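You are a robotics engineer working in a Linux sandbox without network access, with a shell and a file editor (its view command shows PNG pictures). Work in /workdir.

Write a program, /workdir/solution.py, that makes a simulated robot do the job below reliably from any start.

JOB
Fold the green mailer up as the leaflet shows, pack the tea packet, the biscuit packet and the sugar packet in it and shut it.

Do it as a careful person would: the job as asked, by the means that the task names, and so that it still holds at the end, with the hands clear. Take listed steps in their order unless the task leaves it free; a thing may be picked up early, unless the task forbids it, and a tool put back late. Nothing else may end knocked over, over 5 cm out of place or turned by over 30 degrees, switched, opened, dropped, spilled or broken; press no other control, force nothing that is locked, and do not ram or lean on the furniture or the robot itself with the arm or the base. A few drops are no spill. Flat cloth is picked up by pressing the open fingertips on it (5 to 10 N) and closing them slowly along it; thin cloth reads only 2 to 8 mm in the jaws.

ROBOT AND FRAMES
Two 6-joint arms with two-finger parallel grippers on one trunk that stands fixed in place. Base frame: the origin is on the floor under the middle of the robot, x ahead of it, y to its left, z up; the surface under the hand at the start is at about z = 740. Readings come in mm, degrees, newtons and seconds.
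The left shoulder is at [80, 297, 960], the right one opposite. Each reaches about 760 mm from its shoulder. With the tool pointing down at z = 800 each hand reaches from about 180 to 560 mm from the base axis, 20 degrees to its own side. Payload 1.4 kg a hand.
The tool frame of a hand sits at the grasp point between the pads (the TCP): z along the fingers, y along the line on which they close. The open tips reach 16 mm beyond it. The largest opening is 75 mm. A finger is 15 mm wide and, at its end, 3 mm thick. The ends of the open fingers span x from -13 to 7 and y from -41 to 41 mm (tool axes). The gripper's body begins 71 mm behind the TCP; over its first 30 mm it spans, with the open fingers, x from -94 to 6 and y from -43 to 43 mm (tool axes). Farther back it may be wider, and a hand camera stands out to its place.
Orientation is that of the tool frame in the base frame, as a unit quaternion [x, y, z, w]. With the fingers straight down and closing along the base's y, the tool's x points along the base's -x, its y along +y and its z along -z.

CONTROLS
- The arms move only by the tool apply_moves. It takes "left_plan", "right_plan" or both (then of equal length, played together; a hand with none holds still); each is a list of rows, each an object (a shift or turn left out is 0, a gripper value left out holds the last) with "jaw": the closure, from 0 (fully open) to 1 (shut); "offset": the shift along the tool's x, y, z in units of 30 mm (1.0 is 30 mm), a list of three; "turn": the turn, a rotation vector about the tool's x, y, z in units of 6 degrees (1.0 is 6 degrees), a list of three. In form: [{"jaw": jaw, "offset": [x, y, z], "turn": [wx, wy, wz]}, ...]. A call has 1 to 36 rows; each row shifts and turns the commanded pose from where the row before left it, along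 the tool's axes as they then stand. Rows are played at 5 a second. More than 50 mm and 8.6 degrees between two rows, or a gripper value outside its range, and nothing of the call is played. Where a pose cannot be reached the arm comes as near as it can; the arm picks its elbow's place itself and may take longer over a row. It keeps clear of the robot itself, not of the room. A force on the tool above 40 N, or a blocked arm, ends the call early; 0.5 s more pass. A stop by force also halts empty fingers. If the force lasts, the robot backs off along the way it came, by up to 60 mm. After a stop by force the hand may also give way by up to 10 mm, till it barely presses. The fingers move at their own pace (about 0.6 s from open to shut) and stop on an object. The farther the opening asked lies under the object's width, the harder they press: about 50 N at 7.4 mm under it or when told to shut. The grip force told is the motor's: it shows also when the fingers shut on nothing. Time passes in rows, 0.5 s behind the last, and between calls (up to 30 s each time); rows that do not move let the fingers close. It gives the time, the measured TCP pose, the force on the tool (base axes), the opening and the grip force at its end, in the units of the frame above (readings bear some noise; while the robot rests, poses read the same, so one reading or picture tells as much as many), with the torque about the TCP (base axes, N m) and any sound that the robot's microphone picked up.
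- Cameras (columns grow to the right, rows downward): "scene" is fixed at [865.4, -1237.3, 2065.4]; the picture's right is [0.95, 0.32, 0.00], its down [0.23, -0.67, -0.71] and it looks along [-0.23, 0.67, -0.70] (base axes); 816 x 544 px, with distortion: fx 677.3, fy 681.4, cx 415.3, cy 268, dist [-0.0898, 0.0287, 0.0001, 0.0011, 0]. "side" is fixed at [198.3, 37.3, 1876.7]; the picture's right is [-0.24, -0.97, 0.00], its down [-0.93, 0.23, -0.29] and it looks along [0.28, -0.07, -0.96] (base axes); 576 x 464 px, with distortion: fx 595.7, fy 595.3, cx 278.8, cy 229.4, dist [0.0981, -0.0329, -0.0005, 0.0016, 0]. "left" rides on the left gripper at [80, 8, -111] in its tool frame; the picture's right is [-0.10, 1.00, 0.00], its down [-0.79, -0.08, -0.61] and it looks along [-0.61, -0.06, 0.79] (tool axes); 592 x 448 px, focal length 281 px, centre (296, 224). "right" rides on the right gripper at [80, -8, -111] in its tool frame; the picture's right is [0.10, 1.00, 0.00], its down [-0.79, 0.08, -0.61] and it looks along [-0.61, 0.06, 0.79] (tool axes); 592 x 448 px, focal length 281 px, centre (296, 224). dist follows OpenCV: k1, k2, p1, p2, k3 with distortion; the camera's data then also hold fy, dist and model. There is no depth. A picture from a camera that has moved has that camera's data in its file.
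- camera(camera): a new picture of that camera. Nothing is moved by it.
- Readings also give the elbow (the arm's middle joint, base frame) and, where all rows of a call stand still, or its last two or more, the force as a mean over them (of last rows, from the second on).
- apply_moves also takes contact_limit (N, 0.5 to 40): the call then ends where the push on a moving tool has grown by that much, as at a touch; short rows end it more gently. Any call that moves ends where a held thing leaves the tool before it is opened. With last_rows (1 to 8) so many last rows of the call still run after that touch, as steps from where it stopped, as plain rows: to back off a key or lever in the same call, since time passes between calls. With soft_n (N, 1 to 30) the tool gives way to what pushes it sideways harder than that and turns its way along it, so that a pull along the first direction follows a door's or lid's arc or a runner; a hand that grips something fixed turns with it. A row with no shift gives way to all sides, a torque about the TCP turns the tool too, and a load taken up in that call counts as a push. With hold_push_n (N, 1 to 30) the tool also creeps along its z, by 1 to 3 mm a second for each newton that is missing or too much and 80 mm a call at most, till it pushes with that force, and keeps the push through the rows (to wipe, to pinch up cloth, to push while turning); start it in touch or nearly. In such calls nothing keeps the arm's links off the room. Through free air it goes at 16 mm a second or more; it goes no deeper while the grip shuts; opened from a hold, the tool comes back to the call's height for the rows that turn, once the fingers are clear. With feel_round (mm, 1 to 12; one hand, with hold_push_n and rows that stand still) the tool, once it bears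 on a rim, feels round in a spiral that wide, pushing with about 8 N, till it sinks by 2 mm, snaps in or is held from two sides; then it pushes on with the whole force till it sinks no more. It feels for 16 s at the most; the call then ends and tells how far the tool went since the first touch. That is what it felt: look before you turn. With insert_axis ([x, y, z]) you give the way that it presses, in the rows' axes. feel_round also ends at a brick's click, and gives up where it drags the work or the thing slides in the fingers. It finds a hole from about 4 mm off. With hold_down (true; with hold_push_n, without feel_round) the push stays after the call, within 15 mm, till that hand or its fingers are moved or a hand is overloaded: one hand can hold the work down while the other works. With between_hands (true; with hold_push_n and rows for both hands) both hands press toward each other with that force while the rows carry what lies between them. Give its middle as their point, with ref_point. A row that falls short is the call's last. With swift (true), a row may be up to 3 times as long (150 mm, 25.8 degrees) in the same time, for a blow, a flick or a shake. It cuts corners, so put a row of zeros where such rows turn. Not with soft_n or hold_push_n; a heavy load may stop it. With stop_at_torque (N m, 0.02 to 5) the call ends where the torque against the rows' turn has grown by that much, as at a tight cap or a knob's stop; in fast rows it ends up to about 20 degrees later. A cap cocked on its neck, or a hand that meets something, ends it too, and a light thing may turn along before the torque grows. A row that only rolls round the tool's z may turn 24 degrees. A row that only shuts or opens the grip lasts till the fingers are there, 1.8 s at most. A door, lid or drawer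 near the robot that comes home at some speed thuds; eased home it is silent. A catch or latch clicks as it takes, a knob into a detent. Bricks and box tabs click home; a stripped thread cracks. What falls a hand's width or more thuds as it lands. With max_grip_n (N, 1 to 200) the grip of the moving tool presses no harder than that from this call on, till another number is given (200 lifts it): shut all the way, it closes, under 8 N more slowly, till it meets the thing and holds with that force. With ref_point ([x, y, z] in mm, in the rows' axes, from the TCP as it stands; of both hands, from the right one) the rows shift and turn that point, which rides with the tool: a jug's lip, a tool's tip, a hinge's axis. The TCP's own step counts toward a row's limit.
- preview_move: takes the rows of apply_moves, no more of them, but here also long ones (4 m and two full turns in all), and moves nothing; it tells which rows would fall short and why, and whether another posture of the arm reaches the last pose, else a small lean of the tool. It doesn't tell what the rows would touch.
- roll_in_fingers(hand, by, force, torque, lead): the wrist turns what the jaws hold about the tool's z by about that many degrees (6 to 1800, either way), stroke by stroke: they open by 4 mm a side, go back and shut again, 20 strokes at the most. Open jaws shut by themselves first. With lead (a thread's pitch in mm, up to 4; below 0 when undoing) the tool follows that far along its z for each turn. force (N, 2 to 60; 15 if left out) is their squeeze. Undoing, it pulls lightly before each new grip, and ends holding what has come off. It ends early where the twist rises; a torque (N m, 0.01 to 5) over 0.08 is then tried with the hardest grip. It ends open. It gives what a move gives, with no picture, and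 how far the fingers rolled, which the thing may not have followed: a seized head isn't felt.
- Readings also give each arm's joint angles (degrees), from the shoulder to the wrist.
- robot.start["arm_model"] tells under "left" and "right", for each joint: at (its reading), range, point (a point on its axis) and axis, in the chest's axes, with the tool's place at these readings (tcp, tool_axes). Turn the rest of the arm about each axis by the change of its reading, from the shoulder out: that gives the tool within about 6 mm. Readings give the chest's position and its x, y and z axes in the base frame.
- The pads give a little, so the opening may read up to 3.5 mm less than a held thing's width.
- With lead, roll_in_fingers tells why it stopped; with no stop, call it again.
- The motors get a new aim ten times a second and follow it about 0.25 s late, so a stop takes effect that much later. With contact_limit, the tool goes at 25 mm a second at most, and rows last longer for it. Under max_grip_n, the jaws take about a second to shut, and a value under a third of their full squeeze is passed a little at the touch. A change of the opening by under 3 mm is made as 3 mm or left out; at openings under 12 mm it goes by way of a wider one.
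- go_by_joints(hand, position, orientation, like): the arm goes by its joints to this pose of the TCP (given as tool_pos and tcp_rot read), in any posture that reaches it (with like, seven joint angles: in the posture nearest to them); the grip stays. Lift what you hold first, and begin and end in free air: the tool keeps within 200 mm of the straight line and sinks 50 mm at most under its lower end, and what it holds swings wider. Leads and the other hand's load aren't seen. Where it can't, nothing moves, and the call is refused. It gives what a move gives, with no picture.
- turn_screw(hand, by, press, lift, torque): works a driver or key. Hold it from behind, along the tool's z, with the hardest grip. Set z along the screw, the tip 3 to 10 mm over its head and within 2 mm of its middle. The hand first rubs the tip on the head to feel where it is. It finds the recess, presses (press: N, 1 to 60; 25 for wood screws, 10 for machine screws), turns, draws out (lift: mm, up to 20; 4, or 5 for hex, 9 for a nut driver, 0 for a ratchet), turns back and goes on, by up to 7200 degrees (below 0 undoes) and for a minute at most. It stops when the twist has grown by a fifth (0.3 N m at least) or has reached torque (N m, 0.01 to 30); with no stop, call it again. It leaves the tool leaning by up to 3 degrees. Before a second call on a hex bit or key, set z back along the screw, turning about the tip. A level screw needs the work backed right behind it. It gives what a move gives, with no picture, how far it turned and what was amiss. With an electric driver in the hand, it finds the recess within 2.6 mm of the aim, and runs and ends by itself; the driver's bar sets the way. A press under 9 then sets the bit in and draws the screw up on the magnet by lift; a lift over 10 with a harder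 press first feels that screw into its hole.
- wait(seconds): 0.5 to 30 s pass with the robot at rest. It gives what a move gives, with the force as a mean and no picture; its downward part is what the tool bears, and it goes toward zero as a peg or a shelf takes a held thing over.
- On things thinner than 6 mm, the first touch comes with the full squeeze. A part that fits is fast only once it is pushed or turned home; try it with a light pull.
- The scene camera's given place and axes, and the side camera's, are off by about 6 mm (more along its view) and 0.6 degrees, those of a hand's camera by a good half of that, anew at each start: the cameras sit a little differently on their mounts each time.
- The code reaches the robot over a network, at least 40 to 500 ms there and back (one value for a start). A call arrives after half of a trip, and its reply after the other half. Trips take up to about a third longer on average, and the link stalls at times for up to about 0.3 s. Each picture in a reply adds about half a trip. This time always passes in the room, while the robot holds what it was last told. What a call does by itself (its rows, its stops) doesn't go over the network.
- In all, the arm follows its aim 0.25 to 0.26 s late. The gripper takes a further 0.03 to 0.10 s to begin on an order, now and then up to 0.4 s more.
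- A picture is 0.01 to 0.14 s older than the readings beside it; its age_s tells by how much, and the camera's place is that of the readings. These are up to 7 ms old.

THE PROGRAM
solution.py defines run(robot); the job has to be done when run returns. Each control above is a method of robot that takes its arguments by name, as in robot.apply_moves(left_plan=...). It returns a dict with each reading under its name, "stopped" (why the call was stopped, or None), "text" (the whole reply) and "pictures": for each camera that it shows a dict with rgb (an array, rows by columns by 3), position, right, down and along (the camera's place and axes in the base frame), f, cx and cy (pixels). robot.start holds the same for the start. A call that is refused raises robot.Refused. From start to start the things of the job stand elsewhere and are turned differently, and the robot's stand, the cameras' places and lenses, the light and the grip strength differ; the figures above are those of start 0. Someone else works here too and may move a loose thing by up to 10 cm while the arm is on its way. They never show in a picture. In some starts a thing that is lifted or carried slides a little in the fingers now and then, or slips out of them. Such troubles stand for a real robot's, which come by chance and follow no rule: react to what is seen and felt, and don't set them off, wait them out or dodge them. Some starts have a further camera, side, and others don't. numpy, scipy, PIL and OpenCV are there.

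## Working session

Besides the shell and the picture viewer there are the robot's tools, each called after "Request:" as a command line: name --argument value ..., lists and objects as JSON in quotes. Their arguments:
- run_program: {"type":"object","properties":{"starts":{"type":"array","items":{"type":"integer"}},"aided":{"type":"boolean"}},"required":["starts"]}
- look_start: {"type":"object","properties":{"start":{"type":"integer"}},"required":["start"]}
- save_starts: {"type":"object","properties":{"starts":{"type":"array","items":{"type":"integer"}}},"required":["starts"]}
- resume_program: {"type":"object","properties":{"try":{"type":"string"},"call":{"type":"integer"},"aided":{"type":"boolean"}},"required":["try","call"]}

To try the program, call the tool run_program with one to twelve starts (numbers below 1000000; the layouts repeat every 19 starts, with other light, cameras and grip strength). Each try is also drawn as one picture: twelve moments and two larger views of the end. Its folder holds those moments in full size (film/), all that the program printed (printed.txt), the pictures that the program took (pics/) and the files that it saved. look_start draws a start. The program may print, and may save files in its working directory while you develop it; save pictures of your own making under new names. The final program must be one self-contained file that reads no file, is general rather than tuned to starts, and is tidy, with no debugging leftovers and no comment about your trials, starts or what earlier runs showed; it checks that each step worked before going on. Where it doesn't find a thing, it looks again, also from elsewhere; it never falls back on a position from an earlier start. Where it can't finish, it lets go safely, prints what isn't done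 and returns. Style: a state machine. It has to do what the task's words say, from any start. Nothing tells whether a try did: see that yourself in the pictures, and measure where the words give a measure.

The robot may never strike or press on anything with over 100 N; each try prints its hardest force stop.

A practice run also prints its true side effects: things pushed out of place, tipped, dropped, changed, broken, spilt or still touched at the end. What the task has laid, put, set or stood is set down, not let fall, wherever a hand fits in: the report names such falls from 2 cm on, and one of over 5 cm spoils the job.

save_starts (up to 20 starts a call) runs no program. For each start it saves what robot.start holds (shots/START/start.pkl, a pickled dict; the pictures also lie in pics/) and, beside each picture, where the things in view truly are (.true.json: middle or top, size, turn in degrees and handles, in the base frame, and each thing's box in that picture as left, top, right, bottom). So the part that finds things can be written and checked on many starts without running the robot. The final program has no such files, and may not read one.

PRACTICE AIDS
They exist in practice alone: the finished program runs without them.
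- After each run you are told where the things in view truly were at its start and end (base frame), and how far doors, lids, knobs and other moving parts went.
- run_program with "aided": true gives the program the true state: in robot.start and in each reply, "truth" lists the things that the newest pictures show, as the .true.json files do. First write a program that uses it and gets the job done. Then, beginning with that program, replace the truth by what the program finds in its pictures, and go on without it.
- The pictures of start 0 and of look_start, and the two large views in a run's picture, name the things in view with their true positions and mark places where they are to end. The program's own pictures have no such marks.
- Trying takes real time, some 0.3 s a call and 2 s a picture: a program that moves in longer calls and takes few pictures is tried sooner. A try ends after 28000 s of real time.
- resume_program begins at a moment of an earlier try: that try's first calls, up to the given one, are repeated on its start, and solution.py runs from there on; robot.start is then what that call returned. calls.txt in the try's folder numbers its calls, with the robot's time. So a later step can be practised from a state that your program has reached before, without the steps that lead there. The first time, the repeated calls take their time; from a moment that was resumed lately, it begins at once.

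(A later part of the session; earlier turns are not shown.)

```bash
    job.move({hand: stroke(hand) for hand in HANDS}, step=12, hold=1)
    job.tracker.box = Frame(middle - rz(job.box.yaw + turn) @ [0, 40, 0], rz(job.box.yaw + turn))


def pry_ear(job, radius=54, push=14):
    """Lifts the right front ear by pushing on its cut edge, so that a finger can get under the blank."""
    box, attitude, opening, y = job.box, (10, 0, -90), 40, -92
    holder, z = in_room(box, L, 20, -20, -20), clearance(attitude, opening, -1)

    def at(x, z, force=NONE):
        return box.aim(R, (x, y, z), attitude, opening, force, -1)

    job.fly({L: box.aim(L, (55, y, 60), holder), R: at(154, 60)})
    press(job, L, (55, y), holder, 22)
    job.go(R, [at(154, 30), at(154, z + 6), at(154, z - 3)], step=12)
    job.go(R, at(154, z, -3 * UP))
    z, hold = touched(job, R, -1)[2], job.goal(L)
    job.go(R, at(144, z, (-2, 0, -3)), step=5)
    job.move({R: at(144, z, (-push, 0, -3)), L: hold._replace(force=hold.force + box.axes @ [0.4 * push, 0, 0])})
    x = touched(job, R, -1)[0]
    job.go(R, [at(x - radius * (1 - cs(a)), z + radius * sn(a), (-push * cs(a) - sn(a), 0, cs(a) - push * sn(a)))
               for a in range(3, 71, 5)], step=5)
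    job.move({R: [raised(job.goal(R), 0), at(x + 5, radius + 20)], L: hold})


FORK, FORK_OPENING = (62, -70, -90), 60


def fork_under_ear(job, x):
    """Slides the right hand's lower finger under the raised ear and on under the front wall."""
    def at(x, y, z, force=NONE):
        return job.box.aim(R, (x, y, z), FORK, FORK_OPENING, force, -1)

    z = clearance(FORK, FORK_OPENING, -1)
    job.go(R, [at(140, -140, 60), at(140, -138, z + 8)], step=35, turn=8)
    job.go(R, at(140, -136, z - 3, -2 * UP), step=6)
    z = touched(job, R, -1)[2] + 2
    job.go(R, at(140, -136, z))
    job.go(R, at(128, -116, z), step=6)
    job.go(R, at(x, -118, z + 1, (-3, 0, 0)), step=8)


def break_back_crease(job):
    """Swings the floor up about the back crease while the back wall is held down, then sets the floor down again."""
    box = job.box

    def swung(point, angle):
        return rx(-angle) @ (np.array(point) - [0, 59, 1.5]) + [0, 59, 1.5]

    def lift(angle, force, y=-100, x=100):
        inward = rx(-angle)[:, 2]
        point = swung((x, y, 0), angle) - inward * clearance(FORK, FORK_OPENING, -1, inward)
        return box.aim(R, point, FORK, FORK_OPENING, force * inward, -1)

    def straddle(angle, opening, y):
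        attitude = np.array(FORK) + min(angle / 55, 1) * np.array([-17, -5, 0])
        point = swung((70, y, 1.5), angle)
        return box.aim(R, (*point[:2], max(point[2], clearance(attitude, opening) + 8)), attitude, opening)

    press(job, L, (30, 104), (50, 45, -60), 15)
    fork_under_ear(job, 100)
    job.go(R, [lift(5, 1, -116), lift(15, 2, -108), lift(25, 2.5)] +
           [lift(angle, 2.7) for angle in (40, 55, 70, 85, 100, 110, 117)], step=14)
    job.wait(8)
    job.go(R, [lift(105, 1)] + [lift(angle, 0) for angle in (90, 75, 60, 48)], step=15)
    job.go(R, [lift(48, 0, x=70), straddle(56, 60, -95)], step=12)
    job.go(R, straddle(56, 25, -95), hold=2)
    job.go(L, [raised(job.goal(L), 0), box.aim(L, (120, 130, 50), (50, 40, -60)),
               box.aim(L, (230, 130, 100), (45, 20, -70))])
    job.go(R, [straddle(angle, 25, -100) for angle in (45, 30, 15, 5)], step=12)
    job.go(R, [straddle(5, 25, -145), box.aim(R, (75, -145, 65), (48, -75, -90), 25)])


def bend_back_wall(job):
    """Bends the back wall far over the floor, so that it springs back to about upright."""
    box, holder, start = job.box, (55, -85, -90), job.angle('back') - 8
    pusher = in_room(box, L, 58, 1, -138)

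    def at(angle, force, x=55):
        attitude = in_room(box, L, np.interp(angle, (90, 150), (58, 48)), 1, -138)
        aim = against(box, L, 'lid', (x, 143), {'back': angle, 'lid': min(0, (142 - angle) * 1.8)}, attitude, 0)
        return aim._replace(force=box.axes @ rx(angle)[:, 2] * force)

    job.fly({R: box.aim(R, (20, -70, 70), holder), L: box.aim(L, (195, 150, 80), in_room(box, L, 55, -8, -125))})
    press(job, R, (0, -31), holder, 13, above=25)
    job.go(L, [box.aim(L, (130, 142, 66), pusher), at(start - 3, 0, 75), at(start, 0)], step=15)
    for angles in ((55, 70, 85, 100, 115), (130, 140), (150, 158), (164, 170)):
        job.go(L, [at(angle, np.interp(angle, (45, 130, 142, 170), (0, 5.5, 6, 10))) for angle in angles if angle > start],
               step=10)
    job.wait(15)
    job.go(L, [at(*way) for way in ((155, 6), (140, 3.5), (120, 1.5), (100, 0), (80, 0))], step=15)
    job.go(L, [box.aim(L, (175, 115, 95), pusher), box.aim(L, (225, 50, 110), (35, 0, -60))])
    job.go(R, [raised(job.goal(R), 0), box.aim(R, (60, -100, 60), holder)])


def break_front_crease(job):
    box = job.box

    def at(angle, force, x=90, y=-111, attitude=FORK):
        return against(box, R, 'front', (x, y), {'front': angle}, attitude, force, FORK_OPENING, -1)

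    press(job, L, (15, 0), (25, -10, 10), 19, above=90)
    fork_under_ear(job, 92)
    job.go(R, [at(a, min(5, a / 4), y=min(-111, a / 4 - 118)) for a in (10, 20, 30, 45, 60, 75, 88)], step=10)
    job.go(R, [at(angle, 0) for angle in (70, 50, 30)] + [at(25, 0, y=-160)], step=15)


def bend_front_wall(job):
    """Bends the front wall far over the floor, so that it springs back to about upright."""
    box, attitude, start = job.box, (55, -75, -90), job.angle('front') - 6

    def at(angle, force=None, y=-119):
        force = np.clip((angle - 38) / 10.5, 0, 7.5) + max(0, angle - 146) / 5 if force is None else force
        return against(box, R, 'front', (15, y), {'front': angle}, attitude, force)

    outside = against(box, R, 'front', (30, -150), {'front': min(start, 28)}, attitude, 0)
    job.fly({R: raised(outside, 70)})
    press(job, L, (15, 24), (35, -12, 0), 14, above=90)
    job.go(R, [outside, at(start, 0)], step=15)
    job.sweep(R, [[at(angle) for angle in angles if angle > start]
                  for angles in ((32, 45, 60, 75, 90), (105, 120), (132, 146), (152,)) if angles[-1] > start])
    job.wait(25)
    job.sweep(R, [[at(*way) for way in ((130, 3), (110, 1), (90, 0), (72, 0))]], step=15)
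    job.go(R, box.aim(R, (60, -110, 130), (40, -60, -90)))


def on_front_wall(job, hand, x, height, tilt):
    """Gives a function for aims at which the fingers straddle the front wall."""
    def at(box=job.box, opening=0, lift=0, down=0, angle=job.angle('front')):
        point = on('front', (x, -59 - height, 1.5), {'front': angle})[0]
        return box.aim(hand, point + lift * UP, tool(tilt, 0, 0), opening, -down * UP)

    return at


def take_wall(job, hand, at, force, opening=40):
    """Straddles a wall from above and grips it."""
    job.fly({hand: at(opening=opening, lift=75)})
    job.settle(hand, 3)
    job.go(hand, at(opening=opening), step=15, hold=1)
    if job.miss(hand)[2] > 12 or job.grip(hand, 0, force) < 1:
        raise Halt('the fingers missed the wall')


def let_go(job, hand, opening=34):
    job.go(hand, raised(job.goal(hand), 0))
    job.grip(hand, opening)
    job.rise([hand])


def slide_box(job, place):
    """Slides the mailer by its front wall."""
    box, at = job.box, on_front_wall(job, R, 35, 47, 0)
    make_room(job, R)
    take_wall(job, R, at, 20, 44)
    turn = wrap(place.yaw - box.yaw)
    job.go(R, [at(Frame(box.origin + (place.origin - box.origin) * share, rz(turn * share) @ box.axes))
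               for share in np.linspace(0, 1, 7)[1:]], step=10, turn=4, hold=2)
    job.tracker.box = place
    let_go(job, R, 30)


EAR_ATTITUDES = {'front': np.array([(0, 45, -45, -120), (30, 45, -30, -120), (60, 45, -15, -120)]),
                 'back': np.array([(0, 48, -12, -85), (30, 50, -12, -90), (60, 55, -15, -90), (90, 60, -30, -90),
                                   (120, 65, -30, -90)])}


def look_up(table, key):
    return np.array([np.interp(key, table[:, 0], column) for column in table.T[1:]])


def bend_ear(job, hand, wall, start, top=135):
    """Bends an ear well past square with the shut fingertips, while the other hand holds the floor down."""
    box, table, along = job.box, EAR_ATTITUDES[wall], -1 if wall == 'front' else 1

    def at(angle, force, gap=0, x=131):
        angles = {wall: np.interp(angle, (10, 75), (job.angle(wall), 93)), f'right {wall} ear': angle}
        aim = against(box, hand, f'right {wall} ear', (x, 81 * along), angles, look_up(table, angle), force, gap=gap)
        return aim._replace(force=aim.force - force * np.interp(angle, (70, 130), (0, 0.9)) * UP)

    outside = at(min(start, 40), 0, 10, 165)
    job.go(hand, [box.aim(hand, (170, -75 if wall == 'front' else 20, 95), table[0, 1:]), raised(outside, 30), outside],
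           step=30, turn=8)
    job.settle(hand, 3)
    job.go(hand, at(min(start, 40), 0, 10))
    job.settle(hand)
    job.sweep(hand, [[at(angle, 0.3 + angle / 42) for angle in angles if angle >= min(start, 40)]
                     for angles in ((0, 15, 30, 45), (60, 75, 90), (105, 120, top))], step=10)
    job.wait(5)
    job.sweep(hand, [[at(120, 1.5), at(105, 0.5), at(85, 0), at(65, 0), at(65, 0, 20)]], step=15)
    job.go(hand, box.aim(hand, (165, 25 * along, 95), look_up(table, 70)), step=30)


# Outer wall's angle, bend of rim and inner wall together, hand's tilt, opening, push, and distance from the rim.
SIDE_WAY = np.array([(20, 8, 55, 0, 1, 45), (28, 12, 55, 30, 1.2, 45), (38, 15, 55, 64, 1.2, 45),
                     (52, 18, 52, 64, 1.2, 45), (66, 22, 45, 64, 1.5, 45), (80, 28, 38, 64, 2, 45),
                     (90, 40, 30, 64, 3.2, 45), (90, 52, 25, 64, 3, 45), (90, 68, 20, 64, 3, 38),
                     (90, 85, 16, 64, 3, 32), (90, 105, 14, 64, 3, 35), (90, 120, 10, 64, 3, 40),
                     (90, 135, 5, 64, 3, 47), (90, 150, 0, 56, 3, 52)])


def side_angles(hand, outer, bend, rim_share=0.5):
    return {f'{hand} outer': outer, f'{hand} rim': bend * rim_share, f'{hand} inner': bend * (1 - rim_share)}


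def side_aim(box, hand, outer, bend, tilt, opening, push, distance, gap=0):
    """The aim at which the upper finger pushes the inner wall up, over and down into the box."""
    aim = against(box, hand, 'right inner', (173 + distance, 6), side_angles(R, outer, bend),
                  leaning(tilt, np.interp(outer, (20, 60), (18, 34))), push, opening, 1, gap)
    if bend <= 60:
        return aim._replace(force=aim.force - 0.4 * push * UP)
    force = -np.interp(bend, (60, 105, 135, 178), (2.5, 2, 3, 4)), 0, -np.interp(bend, (60, 90, 135, 178), (2, 4, 4.5, 3))
    return aim._replace(force=box.aim(hand, NONE, (0, 0, 0), force=force).force)


def hold_for_side(job, holder, first):
    """Grips the front wall, or the holder's own side wall once that is built. Gives the function for its aims."""
    def on_side(box=job.box, opening=0, lift=0, down=0, angle=None):
        return box.aim(holder, (90, -5, 42 + lift), leaning(0, 22), opening, -down * UP)

    at = on_front_wall(job, holder, 45, 42, 36) if first else on_side
    take_wall(job, holder, at, 40, 44 if first else 40)
    return at


def raise_side(job, hand, first):
    """Tips the mailer, gets the fingers under the flat side wall and bends that up against the ears."""
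    box, holder, attitude = job.box, OTHER[hand], leaning(55, 18)
    job.fly({hand: box.aim(hand, (285, 6, 90), attitude)})
    hold = hold_for_side(job, holder, first)

    def tipped(share):
        flip = -SIDE[holder]
        turn, corner = rx(-5 * share * first) @ ry(flip * (10 if first else 12) * share), np.array([93 * flip, 59, 0])
        return hold(Frame(box.to_room(corner - turn @ corner), box.axes @ turn), angle=89)

    job.go(holder, [tipped(0), tipped(0.5), tipped(1)], step=10, turn=3)
    job.go(hand, [box.aim(hand, (x, 6, z), attitude) for x, z in ((280, 28), (255, 25), (212, 25))], step=15)
    job.go(holder, [tipped(0.5), tipped(0), hold(down=16 if first else 8, angle=89)], step=10, turn=3)
    rising = [side_aim(box, hand, *way) for way in SIDE_WAY[:6]]
    job.sweep(hand, [rising[:3], rising[3:]], step=7)
    job.sweep(hand, [[side_aim(box, hand, 90, 28, 34, 64, 2.5, 45)]])
    job.wait(5)
    job.sweep(hand, [[raised(aim, 0) for aim in rising[:1:-1]] + [side_aim(box, hand, 38, 15, 55, 64, 0, 90, 10)]])
    let_go(job, holder, 36)


def right_back_wall(job, hand, force=10):
    """Brings the back wall upright by pressing on its ear and drawing that forward."""
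    box = job.box

    def at(y, z, force=NONE):
        return box.aim(hand, (72, y, z), (60, -5, -8), 60, force)

    above = box.aim(hand, (120, -15, 135), (45, -15, 0), 60)
    job.go(hand, [above, at(2, 100)], step=35, turn=8)
    job.go(hand, at(8, 86), step=12)
    job.settle(hand)
    job.go(hand, [at(8, 70), at(8, 70, -force * UP)], step=8)
    job.go(hand, at(-5, 68, (0, -2, -force)), step=3, hold=2)
    job.go(hand, [at(-5, 69), at(-5, 88), above])


def roll_side(job, hand, first, outer):
    """Rolls the inner wall over the ears and down, and squeezes and presses it till its tabs click."""
    box, holder = job.box, OTHER[hand]
    ways = SIDE_WAY[2:][SIDE_WAY[2:, 0] >= min(outer - 12, 80)]
    job.fly({hand: side_aim(box, hand, 38, 15, 55, 64, 0, 110, -30)})
    hold = hold_for_side(job, holder, first)
    job.go(holder, hold(down=16 if first else 8, angle=88))
    job.go(hand, [side_aim(box, hand, 38, 15, 55, 64, 0, 90, 15), side_aim(box, hand, *ways[0, :4], 0, 45, 15)], step=20)
    aims = [side_aim(box, hand, *way) for way in ways]
    job.sweep(hand, [aims[:-8], aims[-8:-6]], step=7)
    job.sweep(hand, [aims[-6:-4], aims[-4:-2], aims[-2:]], step=7, share=0.5)
    job.go(hand, [box.aim(hand, (90, 8, z), leaning(0, 34), opening, (-2, 0, -4)) for z, opening in ((28, 44), (25, 30))],
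           step=4, hold=2)
    job.go(holder, raised(job.goal(holder), 0))
    job.grip(holder, 36)
    job.clicks = 0
    job.grip(hand, 0, 30)
    job.rise([holder])
    seat_side(job, hand)


def seat_side(job, hand):
    """With the fingers loosely round a side wall, presses on its rim with the palm."""
    def at(force, y=0):
        return job.box.aim(hand, (90, 8 + y, 21), leaning(0, 34), 0, (0, 0.1 * force, -force))

    job.grip(hand, 0, 4)
    for force in (24, 30, 34, 36, 36, 38):
        job.go(hand, [at(force), at(force, 2), at(force, -2), at(force)], hold=2)
        if job.clicks >= 2 and force >= 30:
            break
    job.grip(hand, 30)
    job.go(hand, at(0)._replace(w=30))
    job.rise([hand])


# The wing's angle, the hand's tilt, the opening and the push.
WING_WAY = ((0, 58, 0, 0.5), (10, 58, 0, 2), (24, 58, 0, 3.6), (42, 60, 0, 3.4), (60, 62, 0, 3), (77, 64, 40, 2.8),
            (93, 66, 68, 2.6), (108, 68, 68, 2.6), (124, 70, 62, 2.4), (138, 70, 48, 2))


def bend_wing(job, hand, start, top=162):
    """Pushes a wing round, then pinches it against the lid, so that it springs back to just past square."""
    box, holder, lid, back = job.box, OTHER[hand], job.angle('lid'), job.angle('back')

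    def at(angle, tilt, opening, push, gap=0, x=None):
        angles = {'back': np.interp(angle, (0, 10), (back, 90.5)), 'right wing': angle,
                  'lid': np.interp(angle, (0, 24, 45, 60, 95, 140), (lid, max(9, lid + 7), 8, 6, 2, -2))}
        xy = x or np.interp(angle, (24, 60), (134, 129)), np.interp(angle, (24, 60), (189, 196))
        return against(box, hand, 'right wing', xy, angles, (tilt, 0, 0), push, opening, 1, gap)

    def pinch(x, angle):
        gap = (82 - x) * sn(angle) / -cs(angle)
        return box.aim(hand, on('lid', (x, 196, 1.5 + gap / 2), {'back': 90, 'lid': -2})[0], (70, 0, 0), 3 + gap)

    job.fly({hand: box.aim(hand, (200, 70, 170), (50, 0, 0))})
    hold = on_front_wall(job, holder, 40, 50, 38)
    take_wall(job, holder, hold, 50, 32)
    job.go(holder, hold(down=14))
    job.go(hand, [at(0, 58, 0, 0, 14, 175), at(0, 58, 0, 0, 14)])
    job.settle(hand, 3)
    job.sweep(hand, [[at(*way) for way in WING_WAY[i:j]] for i, j in ((0, 3), (3, 4), (4, 5), (5, 7), (7, 10))], step=9)
    job.go(hand, [pinch(44, 142), pinch(41, 150), pinch(40, top)], step=3, hold=3)
    job.wait(3)
    job.go(hand, [pinch(41, 148), at(135, 70, 52, 0.8), at(120, 70, 66, 0.3), at(100, 68, 68, 0), at(85, 66, 68, 0),
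                  at(85, 66, 68, 0, 50)], step=12)
    let_go(job, holder, 32)


def bend_tuck(job, start, top=94):
    """Grips the tuck from the side and turns it about its crease."""
    box, lid, back, tilt = job.box, job.angle('lid'), job.angle('back'), 60

    def at(angle, lid, opening=0, distance=38, out=0, push=0, shear=0):
        angles = {'back': back, 'lid': lid, 'tuck': angle}
        point = on('tuck', (50 + out * sn(tilt), 246.5 + distance + out * cs(tilt), 1.5), angles)[0]
        return box.aim(R, point, rx(max(5, back + lid + angle - 90)) @ tool(tilt, 0, 0), opening,
                       rx(back + lid) @ [0, -push, -shear])

    make_room(job, R)
    job.go(R, [box.aim(R, (200, 40, 200), rx(10) @ tool(tilt, 0, 0), 50), at(start, lid, 50, 20, 55)], step=35, turn=8)
    job.settle(R, 3)
    job.go(R, at(start, lid, 50), step=15, hold=1)
    job.go(R, at(start, lid + 4, 20))
    if job.grip(R, 0, 40) < 1:
        raise Halt('the fingers missed the tuck')
    job.go(R, [at(angle, np.interp(angle, (0, 24, 50, 94), (lid + 5, 10, 4, -9)), push=5,
                  shear=np.interp(angle, (0, 24, 88), (0, 0.5, 0.8)))
               for angle in (3, 9, 16, 24, 36, 48, 60, 72, 83, top) if angle > start], step=10, turn=4)
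    job.wait(20)
    job.go(R, [at(*angles, push=2) for angles in ((80, -5), (66, -3), (54, -2))])
    job.grip(R, 30)
    job.go(R, [at(54, -2, 30, out=60), box.aim(R, (190, 0, 270), (50, -10, 0), 30)], step=20)


def shut_lid(job, tuck, lid, x=10):
    """Folds the tuck in with one finger, lowers the lid with the other till the tuck has entered, and presses it shut."""
    box, back = job.box, 90.5

    def on_tuck(lid, angle, lean, opening, force, gap=0):
        attitude = rx(lean) @ tool(np.interp(angle, (55, 100), (54, 45)), 0, 0)
        aim = against(box, R, 'tuck', (x, 292.5), {'back': back, 'lid': lid, 'tuck': angle}, attitude, 0, opening, 1, gap)
        return aim._replace(force=-force * UP)

    def on_lid(lid, opening=None, lean=None, push=None):
        angles = {'back': back, 'lid': lid, 'tuck': 111}
        point, axes = on('lid', (x, 214.5, 0), angles)
        span = point - on('tuck', (x, 292.5, 0), angles)[0]
        attitude = (rx(lean or np.degrees(np.arctan2(span[2], span[1]))) @ tool(np.interp(lid, (8, 40), (45, 38)), 0, 0))
        opening = opening or norm(span) + 2
        force = axes @ [0, -np.interp(lid, (25, 45, 65), (4.5, 2.5, 1)), np.interp(lid, (8, 22, 35), (0.5, 2, 1.3))]
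        return box.aim(R, point - axes[:, 2] * clearance(attitude, opening, -1, axes[:, 2]), attitude, opening,
                       force if push is None else -push * UP, -1)

    make_room(job, R)
    above = on_tuck(lid, tuck, 8, 72, 0, 20)
    beside = above._replace(p=above.p + box.axes @ [130, 0, 0])
    job.move({R: [beside, above]}, step=30, turn=8, max_grip_n=10)
    job.settle(R, 3)
    job.go(R, on_tuck(lid, tuck, 8, 72, 0))
    job.go(R, [on_tuck(lid + 5, tuck + 4, 6, 72, 1), on_tuck(lid + 10, tuck + 12, 3, 72, 2)], step=6)
    job.go(R, [on_tuck(lid + 12, 76, 0, 72, 2.6), on_tuck(lid + 10, 88, -4, 66, 3)], step=6)
    job.go(R, on_tuck(lid + 8, 100, -8, 57, 3.2), step=6)
    job.go(R, on_lid(lid + 8), step=5, hold=2)
    for angles in ((16, 24), (32, 40), (48, 56), (65,)):
        job.go(R, [on_lid(angle) for angle in angles], step=7, turn=4)
    job.go(R, [on_lid(67, 50, 32, 1.5), on_lid(70, 60, 15, 2)], step=6)
    job.go(R, [on_lid(angle, 70, 12, push) for angle, push in ((76, 2), (83, 3), (90, 4), (90, 10))], step=6)
    job.wait(30)
E
cat > src/f_machine.py <<'E'


# ---------------------------------------------------------------- the states
# Each state checks what the last look showed, does one step if that is still needed, and names the next state.

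TURNING_POINT = np.array([440, 60, TABLE])
PRYING_PLACE, BUILDING_PLACE = on_table(415, 50, -47), on_table(400, 10, -90)


def survey(job):
    job.attempt('find the flat mailer', 3)
    views = [view for pose in SURVEY for view in job.views_from(pose)]
    if not job.tracker.find_blank(views):
        return survey
    job.tracker.refine(views, (30, 22, 16, 12, 8, 6, 4, 3), {})
    if job.tracker.confirmed < 0.6:
        return survey
    job.calibrate(views)
    note_packets(job, views, PACKETS)
    return clear_table


def clear_table(job):
    """Parks the packets beside the working area, the outermost first."""
    lost = [name for name in PACKETS if name not in job.packets]
    if lost:
        seek_packets(job, lost)
    astray = [name for name, packet in job.packets.items() if not parked(name, packet)]
    if not astray:
        job.expect()
        return place_blank
    name = max(astray, key=lambda name: abs(job.packets[name].centre[1]))
    job.attempt(f'put the {name} packet aside', 6)
    park(job, name)
    return clear_table


def place_blank(job):
    """Brings the blank to where the hands can best get under its front, turning it clear of the leaflet."""
    middle, turn = job.box.to_room([0, 40, 0]), wrap(PRYING_PLACE.yaw - job.box.yaw)
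    target = PRYING_PLACE.to_room([0, 40, 0])
    if norm(target - middle) < 10 and abs(turn) < 5:
        return calibrate
    job.attempt('move the blank into place', 12)
    job.expect()
    if abs(turn) > 60:
        target = TURNING_POINT
    if norm(target - middle) > 80:
        target, turn = middle + (target - middle) * min(1, 150 / norm(target - middle)), 0
    drag_blank(job, target, np.clip(turn, -60, 60))
    return place_blank


def calibrate(job):
    job.calibrate([view for pose in CALIBRATION for view in job.views_from(pose)])
    return back_wall


def ear_as_handle(job):
    """Whether the right front ear stands up; if it does not, pries it up."""
    if job.angle('right front ear') > 17:
        return True
    job.attempt('lift a corner of the blank', 6)
    job.expect({'right front ear': 30}, either('right front ear', 0, 80))
    pry_ear(job)
    return False


def back_wall(job):
    back = job.angle('back')
    if back > 80:
        return front_wall
    if back > 35:
        job.attempt('stand the back wall up', 3)
        job.expect(None, either('back', 30, 110), either('lid', -30, 30))
        bend_back_wall(job)
        job.tracker.angles['back'] = 86
    elif ear_as_handle(job):
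        job.attempt('break the back crease', 3)
        job.expect({'back': 52}, either('back', 0, 90), either('right front ear', 0, 60), either('front', 0, 40))
        break_back_crease(job)
    return back_wall


def front_wall(job):
    front = job.angle('front')
    if front > 80:
        return square_up
    ears = [either(f'{hand} front ear', -48, 60) for hand in HANDS]
    if front > 22:
        job.attempt('stand the front wall up', 3)
        job.expect(None, either('front', 20, 110), *ears)
        bend_front_wall(job)
        job.tracker.angles.update({'front': 87, 'left front ear': -20, 'right front ear': -20})
    elif ear_as_handle(job):
        job.attempt('break the front crease', 3)
        job.expect({'front': 35}, either('front', 0, 80), ears[1])
        break_front_crease(job)
    return front_wall


def out_of_place(job, shift, turn):
    """Whether the mailer stands too far from its building place; if so, slides it there."""
    if norm(job.box.origin - BUILDING_PLACE.origin) < shift and abs(wrap(job.box.yaw - BUILDING_PLACE.yaw)) < turn:
        return False
    job.attempt('slide the mailer into place', 8)
    job.expect(None, either('back', 60, 100), either('front', 60, 100))
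    slide_box(job, BUILDING_PLACE)
    return True


def square_up(job):
    return square_up if out_of_place(job, 10, 5) else ears


def ears(job):
    for hand in (R, L):
        starts = {wall: job.angle(f'{hand} {wall} ear') for wall in ('front', 'back')}
        todo = [wall for wall, angle in starts.items() if angle < 62]
        if todo and not out_of_place(job, 16, 8):
            job.attempt(f'fold the {hand} ears in', 3)
            job.expect({f'{hand} {wall} ear': 80 for wall in todo}, either('back', 60, 100), either('front', 60, 100),
                       *[either(f'{hand} {wall} ear', -40, 130) for wall in starts])
            job.fly({hand: job.box.aim(hand, (170, -80, 130), EAR_ATTITUDES['front'][0, 1:])})
            press(job, OTHER[hand], (20, 0), (20, 0, 0), 20, above=110)
            for wall in todo:
                bend_ear(job, hand, wall, starts[wall])
        if todo:
            return ears
    return side_walls


def side_choices(hand):
    bends = [(10, 0.5), (40, 0.8), (70, 0.8), (100, 0.8), (100, 0.5), (140, 0.6), (180, 0.5)]
    return [side_angles(hand, outer, *bend) for outer in range(0, 97, 6) for bend in bends if outer > 30 or bend[0] < 50]


def side_built(job, hand):
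    return job.angle(f'{hand} outer') > 83 and job.angle(f'{hand} rim') + job.angle(f'{hand} inner') > 165


def side_walls(job):
    for hand in (L, R):
        if side_built(job, hand):
            continue
        if out_of_place(job, 20, 8):
            return side_walls
        first, outer = not side_built(job, OTHER[hand]), job.angle(f'{hand} outer')
        if outer < 28:
            job.attempt(f'raise the {hand} side wall', 3)
            job.expect(side_angles(hand, 50, 12), side_choices(hand), either('back', 60, 100))
            raise_side(job, hand, first)
        elif first and job.angle('back') < 84 and job.tries.get('right the back wall', 0) < 2:
            job.attempt('right the back wall', 2)
            job.expect(None, either('back', 60, 100))
            right_back_wall(job, OTHER[hand])
        else:
            job.attempt(f'lock the {hand} side wall', 3)
            job.expect({**side_angles(hand, 90, 180), f'{hand} front ear': 89, f'{hand} back ear': 89},
                       side_choices(hand), either('back', 60, 100))
            roll_side(job, hand, first, outer)
        return side_walls
    return fill_box


def fill_box(job):
    todo = [name for name in PACKETS if name not in job.packed]
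    if not todo:
        job.expect()
        return wings
    job.attempt(f'pack the {todo[0]} packet', 6)
    if todo[0] not in job.packets:
        seek_packets(job, todo[:1])
    if best_grasp(todo[0], job.packets[todo[0]], (GRASP_TILT,))[0] < 4:
        park(job, todo[0])
    else:
        pack(job, todo[0])
    return fill_box


def wings(job):
    for hand in (R, L):
        start = job.angle(f'{hand} wing')
        if start > 88:
            continue
        if not out_of_place(job, 14, 6):
            job.attempt(f'fold the {hand} wing in', 3)
            job.expect({f'{hand} wing': 95}, either('lid', -24, 30), either(f'{hand} wing', -10, 130))
            bend_wing(job, hand, start)
        return wings
    return tuck


def tuck(job):
    start = job.angle('tuck')
    if start > 42:
        return lid
    if not out_of_place(job, 14, 6):
        job.attempt('fold the tuck', 3)
        job.expect({'tuck': 52}, either('lid', -24, 30), either('tuck', 0, 110))
        bend_tuck(job, start)
    return tuck


def lid(job):
    if job.angle('lid') + job.angle('back') > 175:
        return None
    job.attempt('shut the lid', 3)
    start = job.angle('tuck'), job.angle('lid') + job.angle('back') - 90.5
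    job.expect({'lid': 90, 'tuck': 88, 'back': 90}, [{'lid': a, 'tuck': b} for a in range(-4, 97, 5) for b in (55, 70, 88)])
    shut_lid(job, *start)
    return lid


def back_off(job):
    """Takes the force off, opens the fingers a little and draws both hands out along the fingers."""
    job.regain(HANDS)
    job.move({hand: job.goal(hand)._replace(w=min(75, job.arm[hand].w + 25)) for hand in HANDS}, hold=3)
    job.move({hand: drawn_back(job.goal(hand), 60) for hand in HANDS})
    job.rise(HANDS)


def advance(job, state):
    """Runs one state and the look that it asks for. Gives the next state."""
    try:
        if job.choices is not None:
            job.look()
        return state(job)
    except (Halt, job.robot.Refused) as reason:
        print(f'{state.__name__}: {reason}')
        job.attempt('go on without stops', 12)
        back_off(job)
        return state


def run(robot):
    job, state = Job(robot), survey
    try:
        while state:
            state = advance(job, state)
    except (GiveUp, Halt, robot.Refused) as reason:
        print(f'Not done: {reason}. The job stopped at the state {state.__name__}.')
E
python3 dev/build.py
```

```text
1785 lines
```

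```bash
cd /workdir; ls; ls dev src tmp | head -120; wc -l src/*.py; cat src/a_base.py
```

```text
dev
pics
runs
shots
solution.py
src
start0
tmp
dev:
__pycache__
avg.py
bot.py
build.py
calfit.py
calfit2.py
common.py
d.py
dry.py
geo.py
herr.py
kin.py
lib.py
m.py
model.py
mont.py
out.sh
plan.py
prog.py
steps.py

src:
a_base.py
b_vision.py
c_motion.py
d_packets.py
e_folding.py
f_machine.py

tmp:
a.png
b.png
bot_v1.py
cal.pkl
leaf.png
rect.png
s.py
sc0.png
sc12.png
sc18.png
sc6.png
steps_v1.py
t.py
t1.py
t2.py
t3.py
t4.py
t5.py
t6.py
w1.py
w2.py
w3.py
  252 src/a_base.py
  380 src/b_vision.py
  276 src/c_motion.py
  185 src/d_packets.py
  450 src/e_folding.py
  242 src/f_machine.py
 1785 total
"""Folds the green mailer from its flat blank, packs the three packets in it and shuts it.

Units are mm, degrees and newtons. The mailer's own frame has its origin under the middle of the floor,
X to the right, Y toward the lid and Z up. Motions are written for the right hand and mirrored for the left.
"""
from collections import namedtuple

import cv2
import numpy as np
from scipy.optimize import least_squares
from scipy.spatial.transform import Rotation

L, R = HANDS = ('left', 'right')
OTHER = {L: R, R: L}
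SIDE = {L: 1, R: -1}
TABLE = 740.0
NONE = np.zeros(3)
UP = np.array([0, 0, 1.0])


# ---------------------------------------------------------------- geometry

def cs(degrees):
    return np.cos(np.radians(degrees))


def sn(degrees):
    return np.sin(np.radians(degrees))


def norm(v):
    return np.linalg.norm(v, axis=-1)


def wrap(degrees, period=360):
    return (degrees + period / 2) % period - period / 2


def turned(vector):
    """The rotation matrix of a rotation vector in degrees."""
    return cv2.Rodrigues(np.radians(np.asarray(vector, float)))[0]


def turn_between(a, b):
    """The rotation vector, in a's axes and in degrees, that turns a into b."""
    return np.degrees(Rotation.from_matrix(a.T @ b).as_rotvec())


def rx(degrees):
    return turned([degrees, 0, 0])


def ry(degrees):
    return turned([0, degrees, 0])


def rz(degrees):
    return turned([0, 0, degrees])


# ---------------------------------------------------------------- kinematics of an arm

UPPER_ARM, FOREARM, FOREARM_BEND, WRIST = 264.0, 252.3, 13.75, 73.9
WRIST_TO_TCP = np.array([44.0, 0, 166.4])
LOWEST = np.array([-148, -88, 2, -88, 2, -118.0])
HIGHEST = np.array([173, 118, 175, 88, 178, 118.0])
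TIP = np.array([0.5, 0, 15.0])
GIVE = np.degrees(1 / np.array([80, 80, 80, 20, 17, 10.0]))  # degrees per N m, in the joints' servos
FLEX = np.array([0, 0, 0.05, 0.5, 0.3, 0.8])                 # degrees per N m, behind the encoders
STICK = np.array([0.38, 0.35, 0.3, 0.6, 0.65, 0.6])          # degrees by which friction holds a joint back
RUB = np.array([0.115, 0.115, 0.115, 0.4, 0.8, 0.8])         # the same per N m of load
DRAG = np.array([0, 0, 0, 0.6, 0.1, 0.3])                    # share of a row by which a moving joint trails

Chain = namedtuple('Chain', 'p R pivots axes')


def shoulder(hand):
    return np.array([60.0, 300.0 * SIDE[hand], 960.0])


def forward(hand, q):
    """The TCP's pose, and a point on each joint's axis with that axis."""
    side = SIDE[hand]
    base = rz(-side * q[0])
    upper, fore, wrist = (base @ ry(a) for a in np.cumsum(q[1:4]))
    first = shoulder(hand) + base @ [20, 0, 0]
    elbow = first + upper @ [0, 0, UPPER_ARM]
    bend = elbow + fore @ [-FOREARM * sn(FOREARM_BEND), 0, FOREARM * cs(FOREARM_BEND)]
    centre = bend + wrist @ [0, 0, WRIST]
    axes = wrist @ rx(-side * (q[4] - 90)) @ rz(-side * q[5])
    return Chain(centre + axes @ WRIST_TO_TCP, axes, np.array([shoulder(hand), first, elbow, bend, centre, centre]),
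                 np.array([-side * UP, base[:, 1], base[:, 1], base[:, 1], -side * wrist[:, 0], -side * axes[:, 2]]))


def inverse(hand, p, axes):
    """The joint angles for a TCP pose, and the degrees left to the nearest limit (below 0: out of reach)."""
    side = SIDE[hand]
    centre = p - axes @ WRIST_TO_TCP - shoulder(hand)
    bearing = np.degrees(np.arctan2(centre[1], centre[0]))
    local = rz(-bearing) @ axes
    pitch = np.degrees(np.arctan2(local[0, 2], local[2, 2])) % 360
    swing = -np.degrees(np.arcsin(np.clip(local[1, 2], -1, 1)))
    rest = (ry(pitch) @ rx(swing)).T @ local
    out, high = np.hypot(*centre[:2]) - 20 - WRIST * sn(pitch), centre[2] - WRIST * cs(pitch)
    stretch = (out ** 2 + high ** 2 - UPPER_ARM ** 2 - FOREARM ** 2) / (2 * UPPER_ARM * FOREARM)
    elbow = np.degrees(np.arccos(np.clip(stretch, -1, 1)))
    lift = np.degrees(np.arctan2(out, high) - np.arctan2(FOREARM * sn(elbow), UPPER_ARM + FOREARM * cs(elbow)))
    q = np.array([-side * bearing, lift, elbow + FOREARM_BEND, pitch - lift - elbow - FOREARM_BEND,
                  90 - side * swing, -side * np.degrees(np.arctan2(rest[1, 0], rest[0, 0]))])
    return q, min((q - LOWEST).min(), (HIGHEST - q).min(), elbow - 15 - 100 * max(0, stretch - 1))


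def moments(chain, point, force):
    """The torque (N m) about each joint of a force at a point."""
    return (np.cross(point - chain.pivots, force) * chain.axes).sum(1) / 1000


def hand_weight(chain):
    return moments(chain, chain.p + chain.R @ [-30, 0, -110], -9.8 * UP)


def arm_weight(chain):
    pivots = chain.pivots
    links = ((1.2, pivots[1:3].mean(0), 1), (0.8, pivots[2:4].mean(0), 2), (0.5, pivots[3], 2), (0.4, pivots[4], 3))
    return hand_weight(chain) + sum(moments(chain, centre, -9.8 * mass * UP) * (np.arange(6) <= last)
                                    for mass, centre, last in links)


def sag(hand, q):
    return FLEX * hand_weight(forward(hand, q))


# ---------------------------------------------------------------- aims

Aim = namedtuple('Aim', 'p R w force')  # TCP pose, opening, and the force that the fingertips are to exert


def tool(tilt, azimuth, roll):
    """Tool axes: fingers down, rolled, leant toward -X by tilt, and that lean swung about Z."""
    return rz(azimuth) @ ry(tilt) @ rz(roll) @ np.diag([1.0, -1, -1])


def axes_of(attitude):
    return tool(*attitude) if np.ndim(attitude) == 1 else attitude


def fingertip(aim):
    return aim.p + aim.R @ TIP


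def blend(a, b, share):
    axes = a.R @ turned(turn_between(a.R, b.R) * share)
    tip = fingertip(a) + (fingertip(b) - fingertip(a)) * share
    return Aim(tip - axes @ TIP, axes, a.w + (b.w - a.w) * share, a.force + (b.force - a.force) * share)


def raised(aim, height):
    return aim._replace(p=aim.p + height * UP, force=NONE)


def clearance(attitude, opening=0, finger=0, toward=-UP):
    """How far the fingers' ends stand out in a direction beyond the point that is aimed."""
    across = (0, 2 * finger) if finger and opening > 5 else (-opening / 2 - 2, opening / 2 + 2)
    return max(axes_of(attitude) @ ([x, y, 16] - TIP) @ toward for x in (-4.5, 6.5) for y in across)


class Frame:
    """A place in the room. Its aims are mirrored in X for the left hand."""

    def __init__(self, origin, axes):
        self.origin, self.axes = np.array(origin, float), axes

    @property
    def yaw(self):
        return np.degrees(np.arctan2(self.axes[1, 0], self.axes[0, 0]))

    def to_room(self, xyz):
        return self.origin + np.asarray(xyz, float) @ self.axes.T

    def from_room(self, point):
        return (point - self.origin) @ self.axes

    def aim(self, hand, xyz, attitude, opening=0, force=NONE, finger=0):
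        """Puts the point between the fingertips, or with finger (1 or -1) the tip of one finger, at xyz."""
        flip = -SIDE[hand]
        mirror = self.axes @ np.diag([flip, 1.0, 1])
        axes = mirror @ axes_of(attitude) @ np.diag([1.0, flip, 1])
        point = TIP + [0, flip * finger * opening / 2, 0]
        return Aim(self.origin + mirror @ xyz - axes @ point, axes, opening, mirror @ force)

    def tip_of(self, hand, aim, finger=0):
        flip = -SIDE[hand]
        return self.from_room(aim.p + aim.R @ (TIP + [0, flip * finger * aim.w / 2, 0])) * [flip, 1, 1]


def on_table(x, y, yaw):
    return Frame([x, y, TABLE], rz(yaw))


ROOM = on_table(0, 0, -90)


# ---------------------------------------------------------------- the mailer and the packets

CARD = 3.0
Panel = namedtuple('Panel', 'parent pivot axis outline')


def cut_blank():
    """The panels as they lie in the flat blank, each with the crease that joins it to its parent."""
    def whole(half):
        return np.array(half + [(-x, y) for x, y in half[::-1]], float)

    panels = {
        'floor': Panel(None, None, None, whole([(93.3, -59), (93.3, 59)])),
        'front': Panel('floor', (0, -59), (-1, 0), whole([(90, -131), (90, -59)])),
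        'back': Panel('floor', (0, 59), (1, 0), whole([(90, 59), (90, 132)])),
        'lid': Panel('back', (0, 132), (1, 0), whole([(82, 132), (82, 246.5)])),
        'tuck': Panel('lid', (0, 246.5), (1, 0),
                      whole([(77, 246.5), (77, 294), (75.5, 301.5), (71, 308), (64.5, 312.5), (57, 314)]))}
    sides = (
        ('outer', 'floor', [(93.3, -60), (166.5, -60), (166.5, 60), (93.3, 60)]),
        ('rim', 'outer', [(166.5, -56), (173, -56), (173, 56), (166.5, 56)]),
        ('inner', 'rim', [(173, -56), (245, -53.5), (245, 53.5), (173, 56)]),
        ('front ear', 'front', [(90, -129), (119.5, -128), (144, -114.5), (144, -68), (139, -63), (90, -62.5)]),
        ('back ear', 'back', [(90, 62.5), (139, 63), (144, 68), (144, 114.5), (119.5, 128), (90, 129)]),
        ('wing', 'lid', [(82, 135), (92, 137), (101, 140.5), (112, 146.5), (122, 154), (131, 163.5), (146, 183),
                         (146, 217.5), (82, 240)]))
    for hand in HANDS:
        flip = -SIDE[hand]
        for name, parent, outline in sides:
            panels[f'{hand} {name}'] = Panel(parent if parent in panels else f'{hand} {parent}',
                                             (flip * outline[0][0], 0), (0, -flip),
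                                             np.array(outline, float)[::flip] * [flip, 1])
    return panels


PANELS = cut_blank()
CREASES = list(PANELS)[1:]
PACKETS = {'tea': (92, 54, 17), 'biscuit': (88, 48, 16), 'sugar': (72, 38, 16)}


def fold(angles, box=Frame(NONE, np.eye(3))):
    """For each panel, the frame that takes its points from the flat blank to where these crease angles put them."""
    frames = {'floor': box}
    for name in CREASES:
        panel, angle = PANELS[name], angles.get(name, 0)
        frames[name] = parent = frames[panel.parent]
        if angle:
            turn, pivot = turned(angle * np.array([*panel.axis, 0])), np.array([*panel.pivot, CARD / 2])
            frames[name] = Frame(parent.to_room(pivot - turn @ pivot), parent.axes @ turn)
    return frames
```

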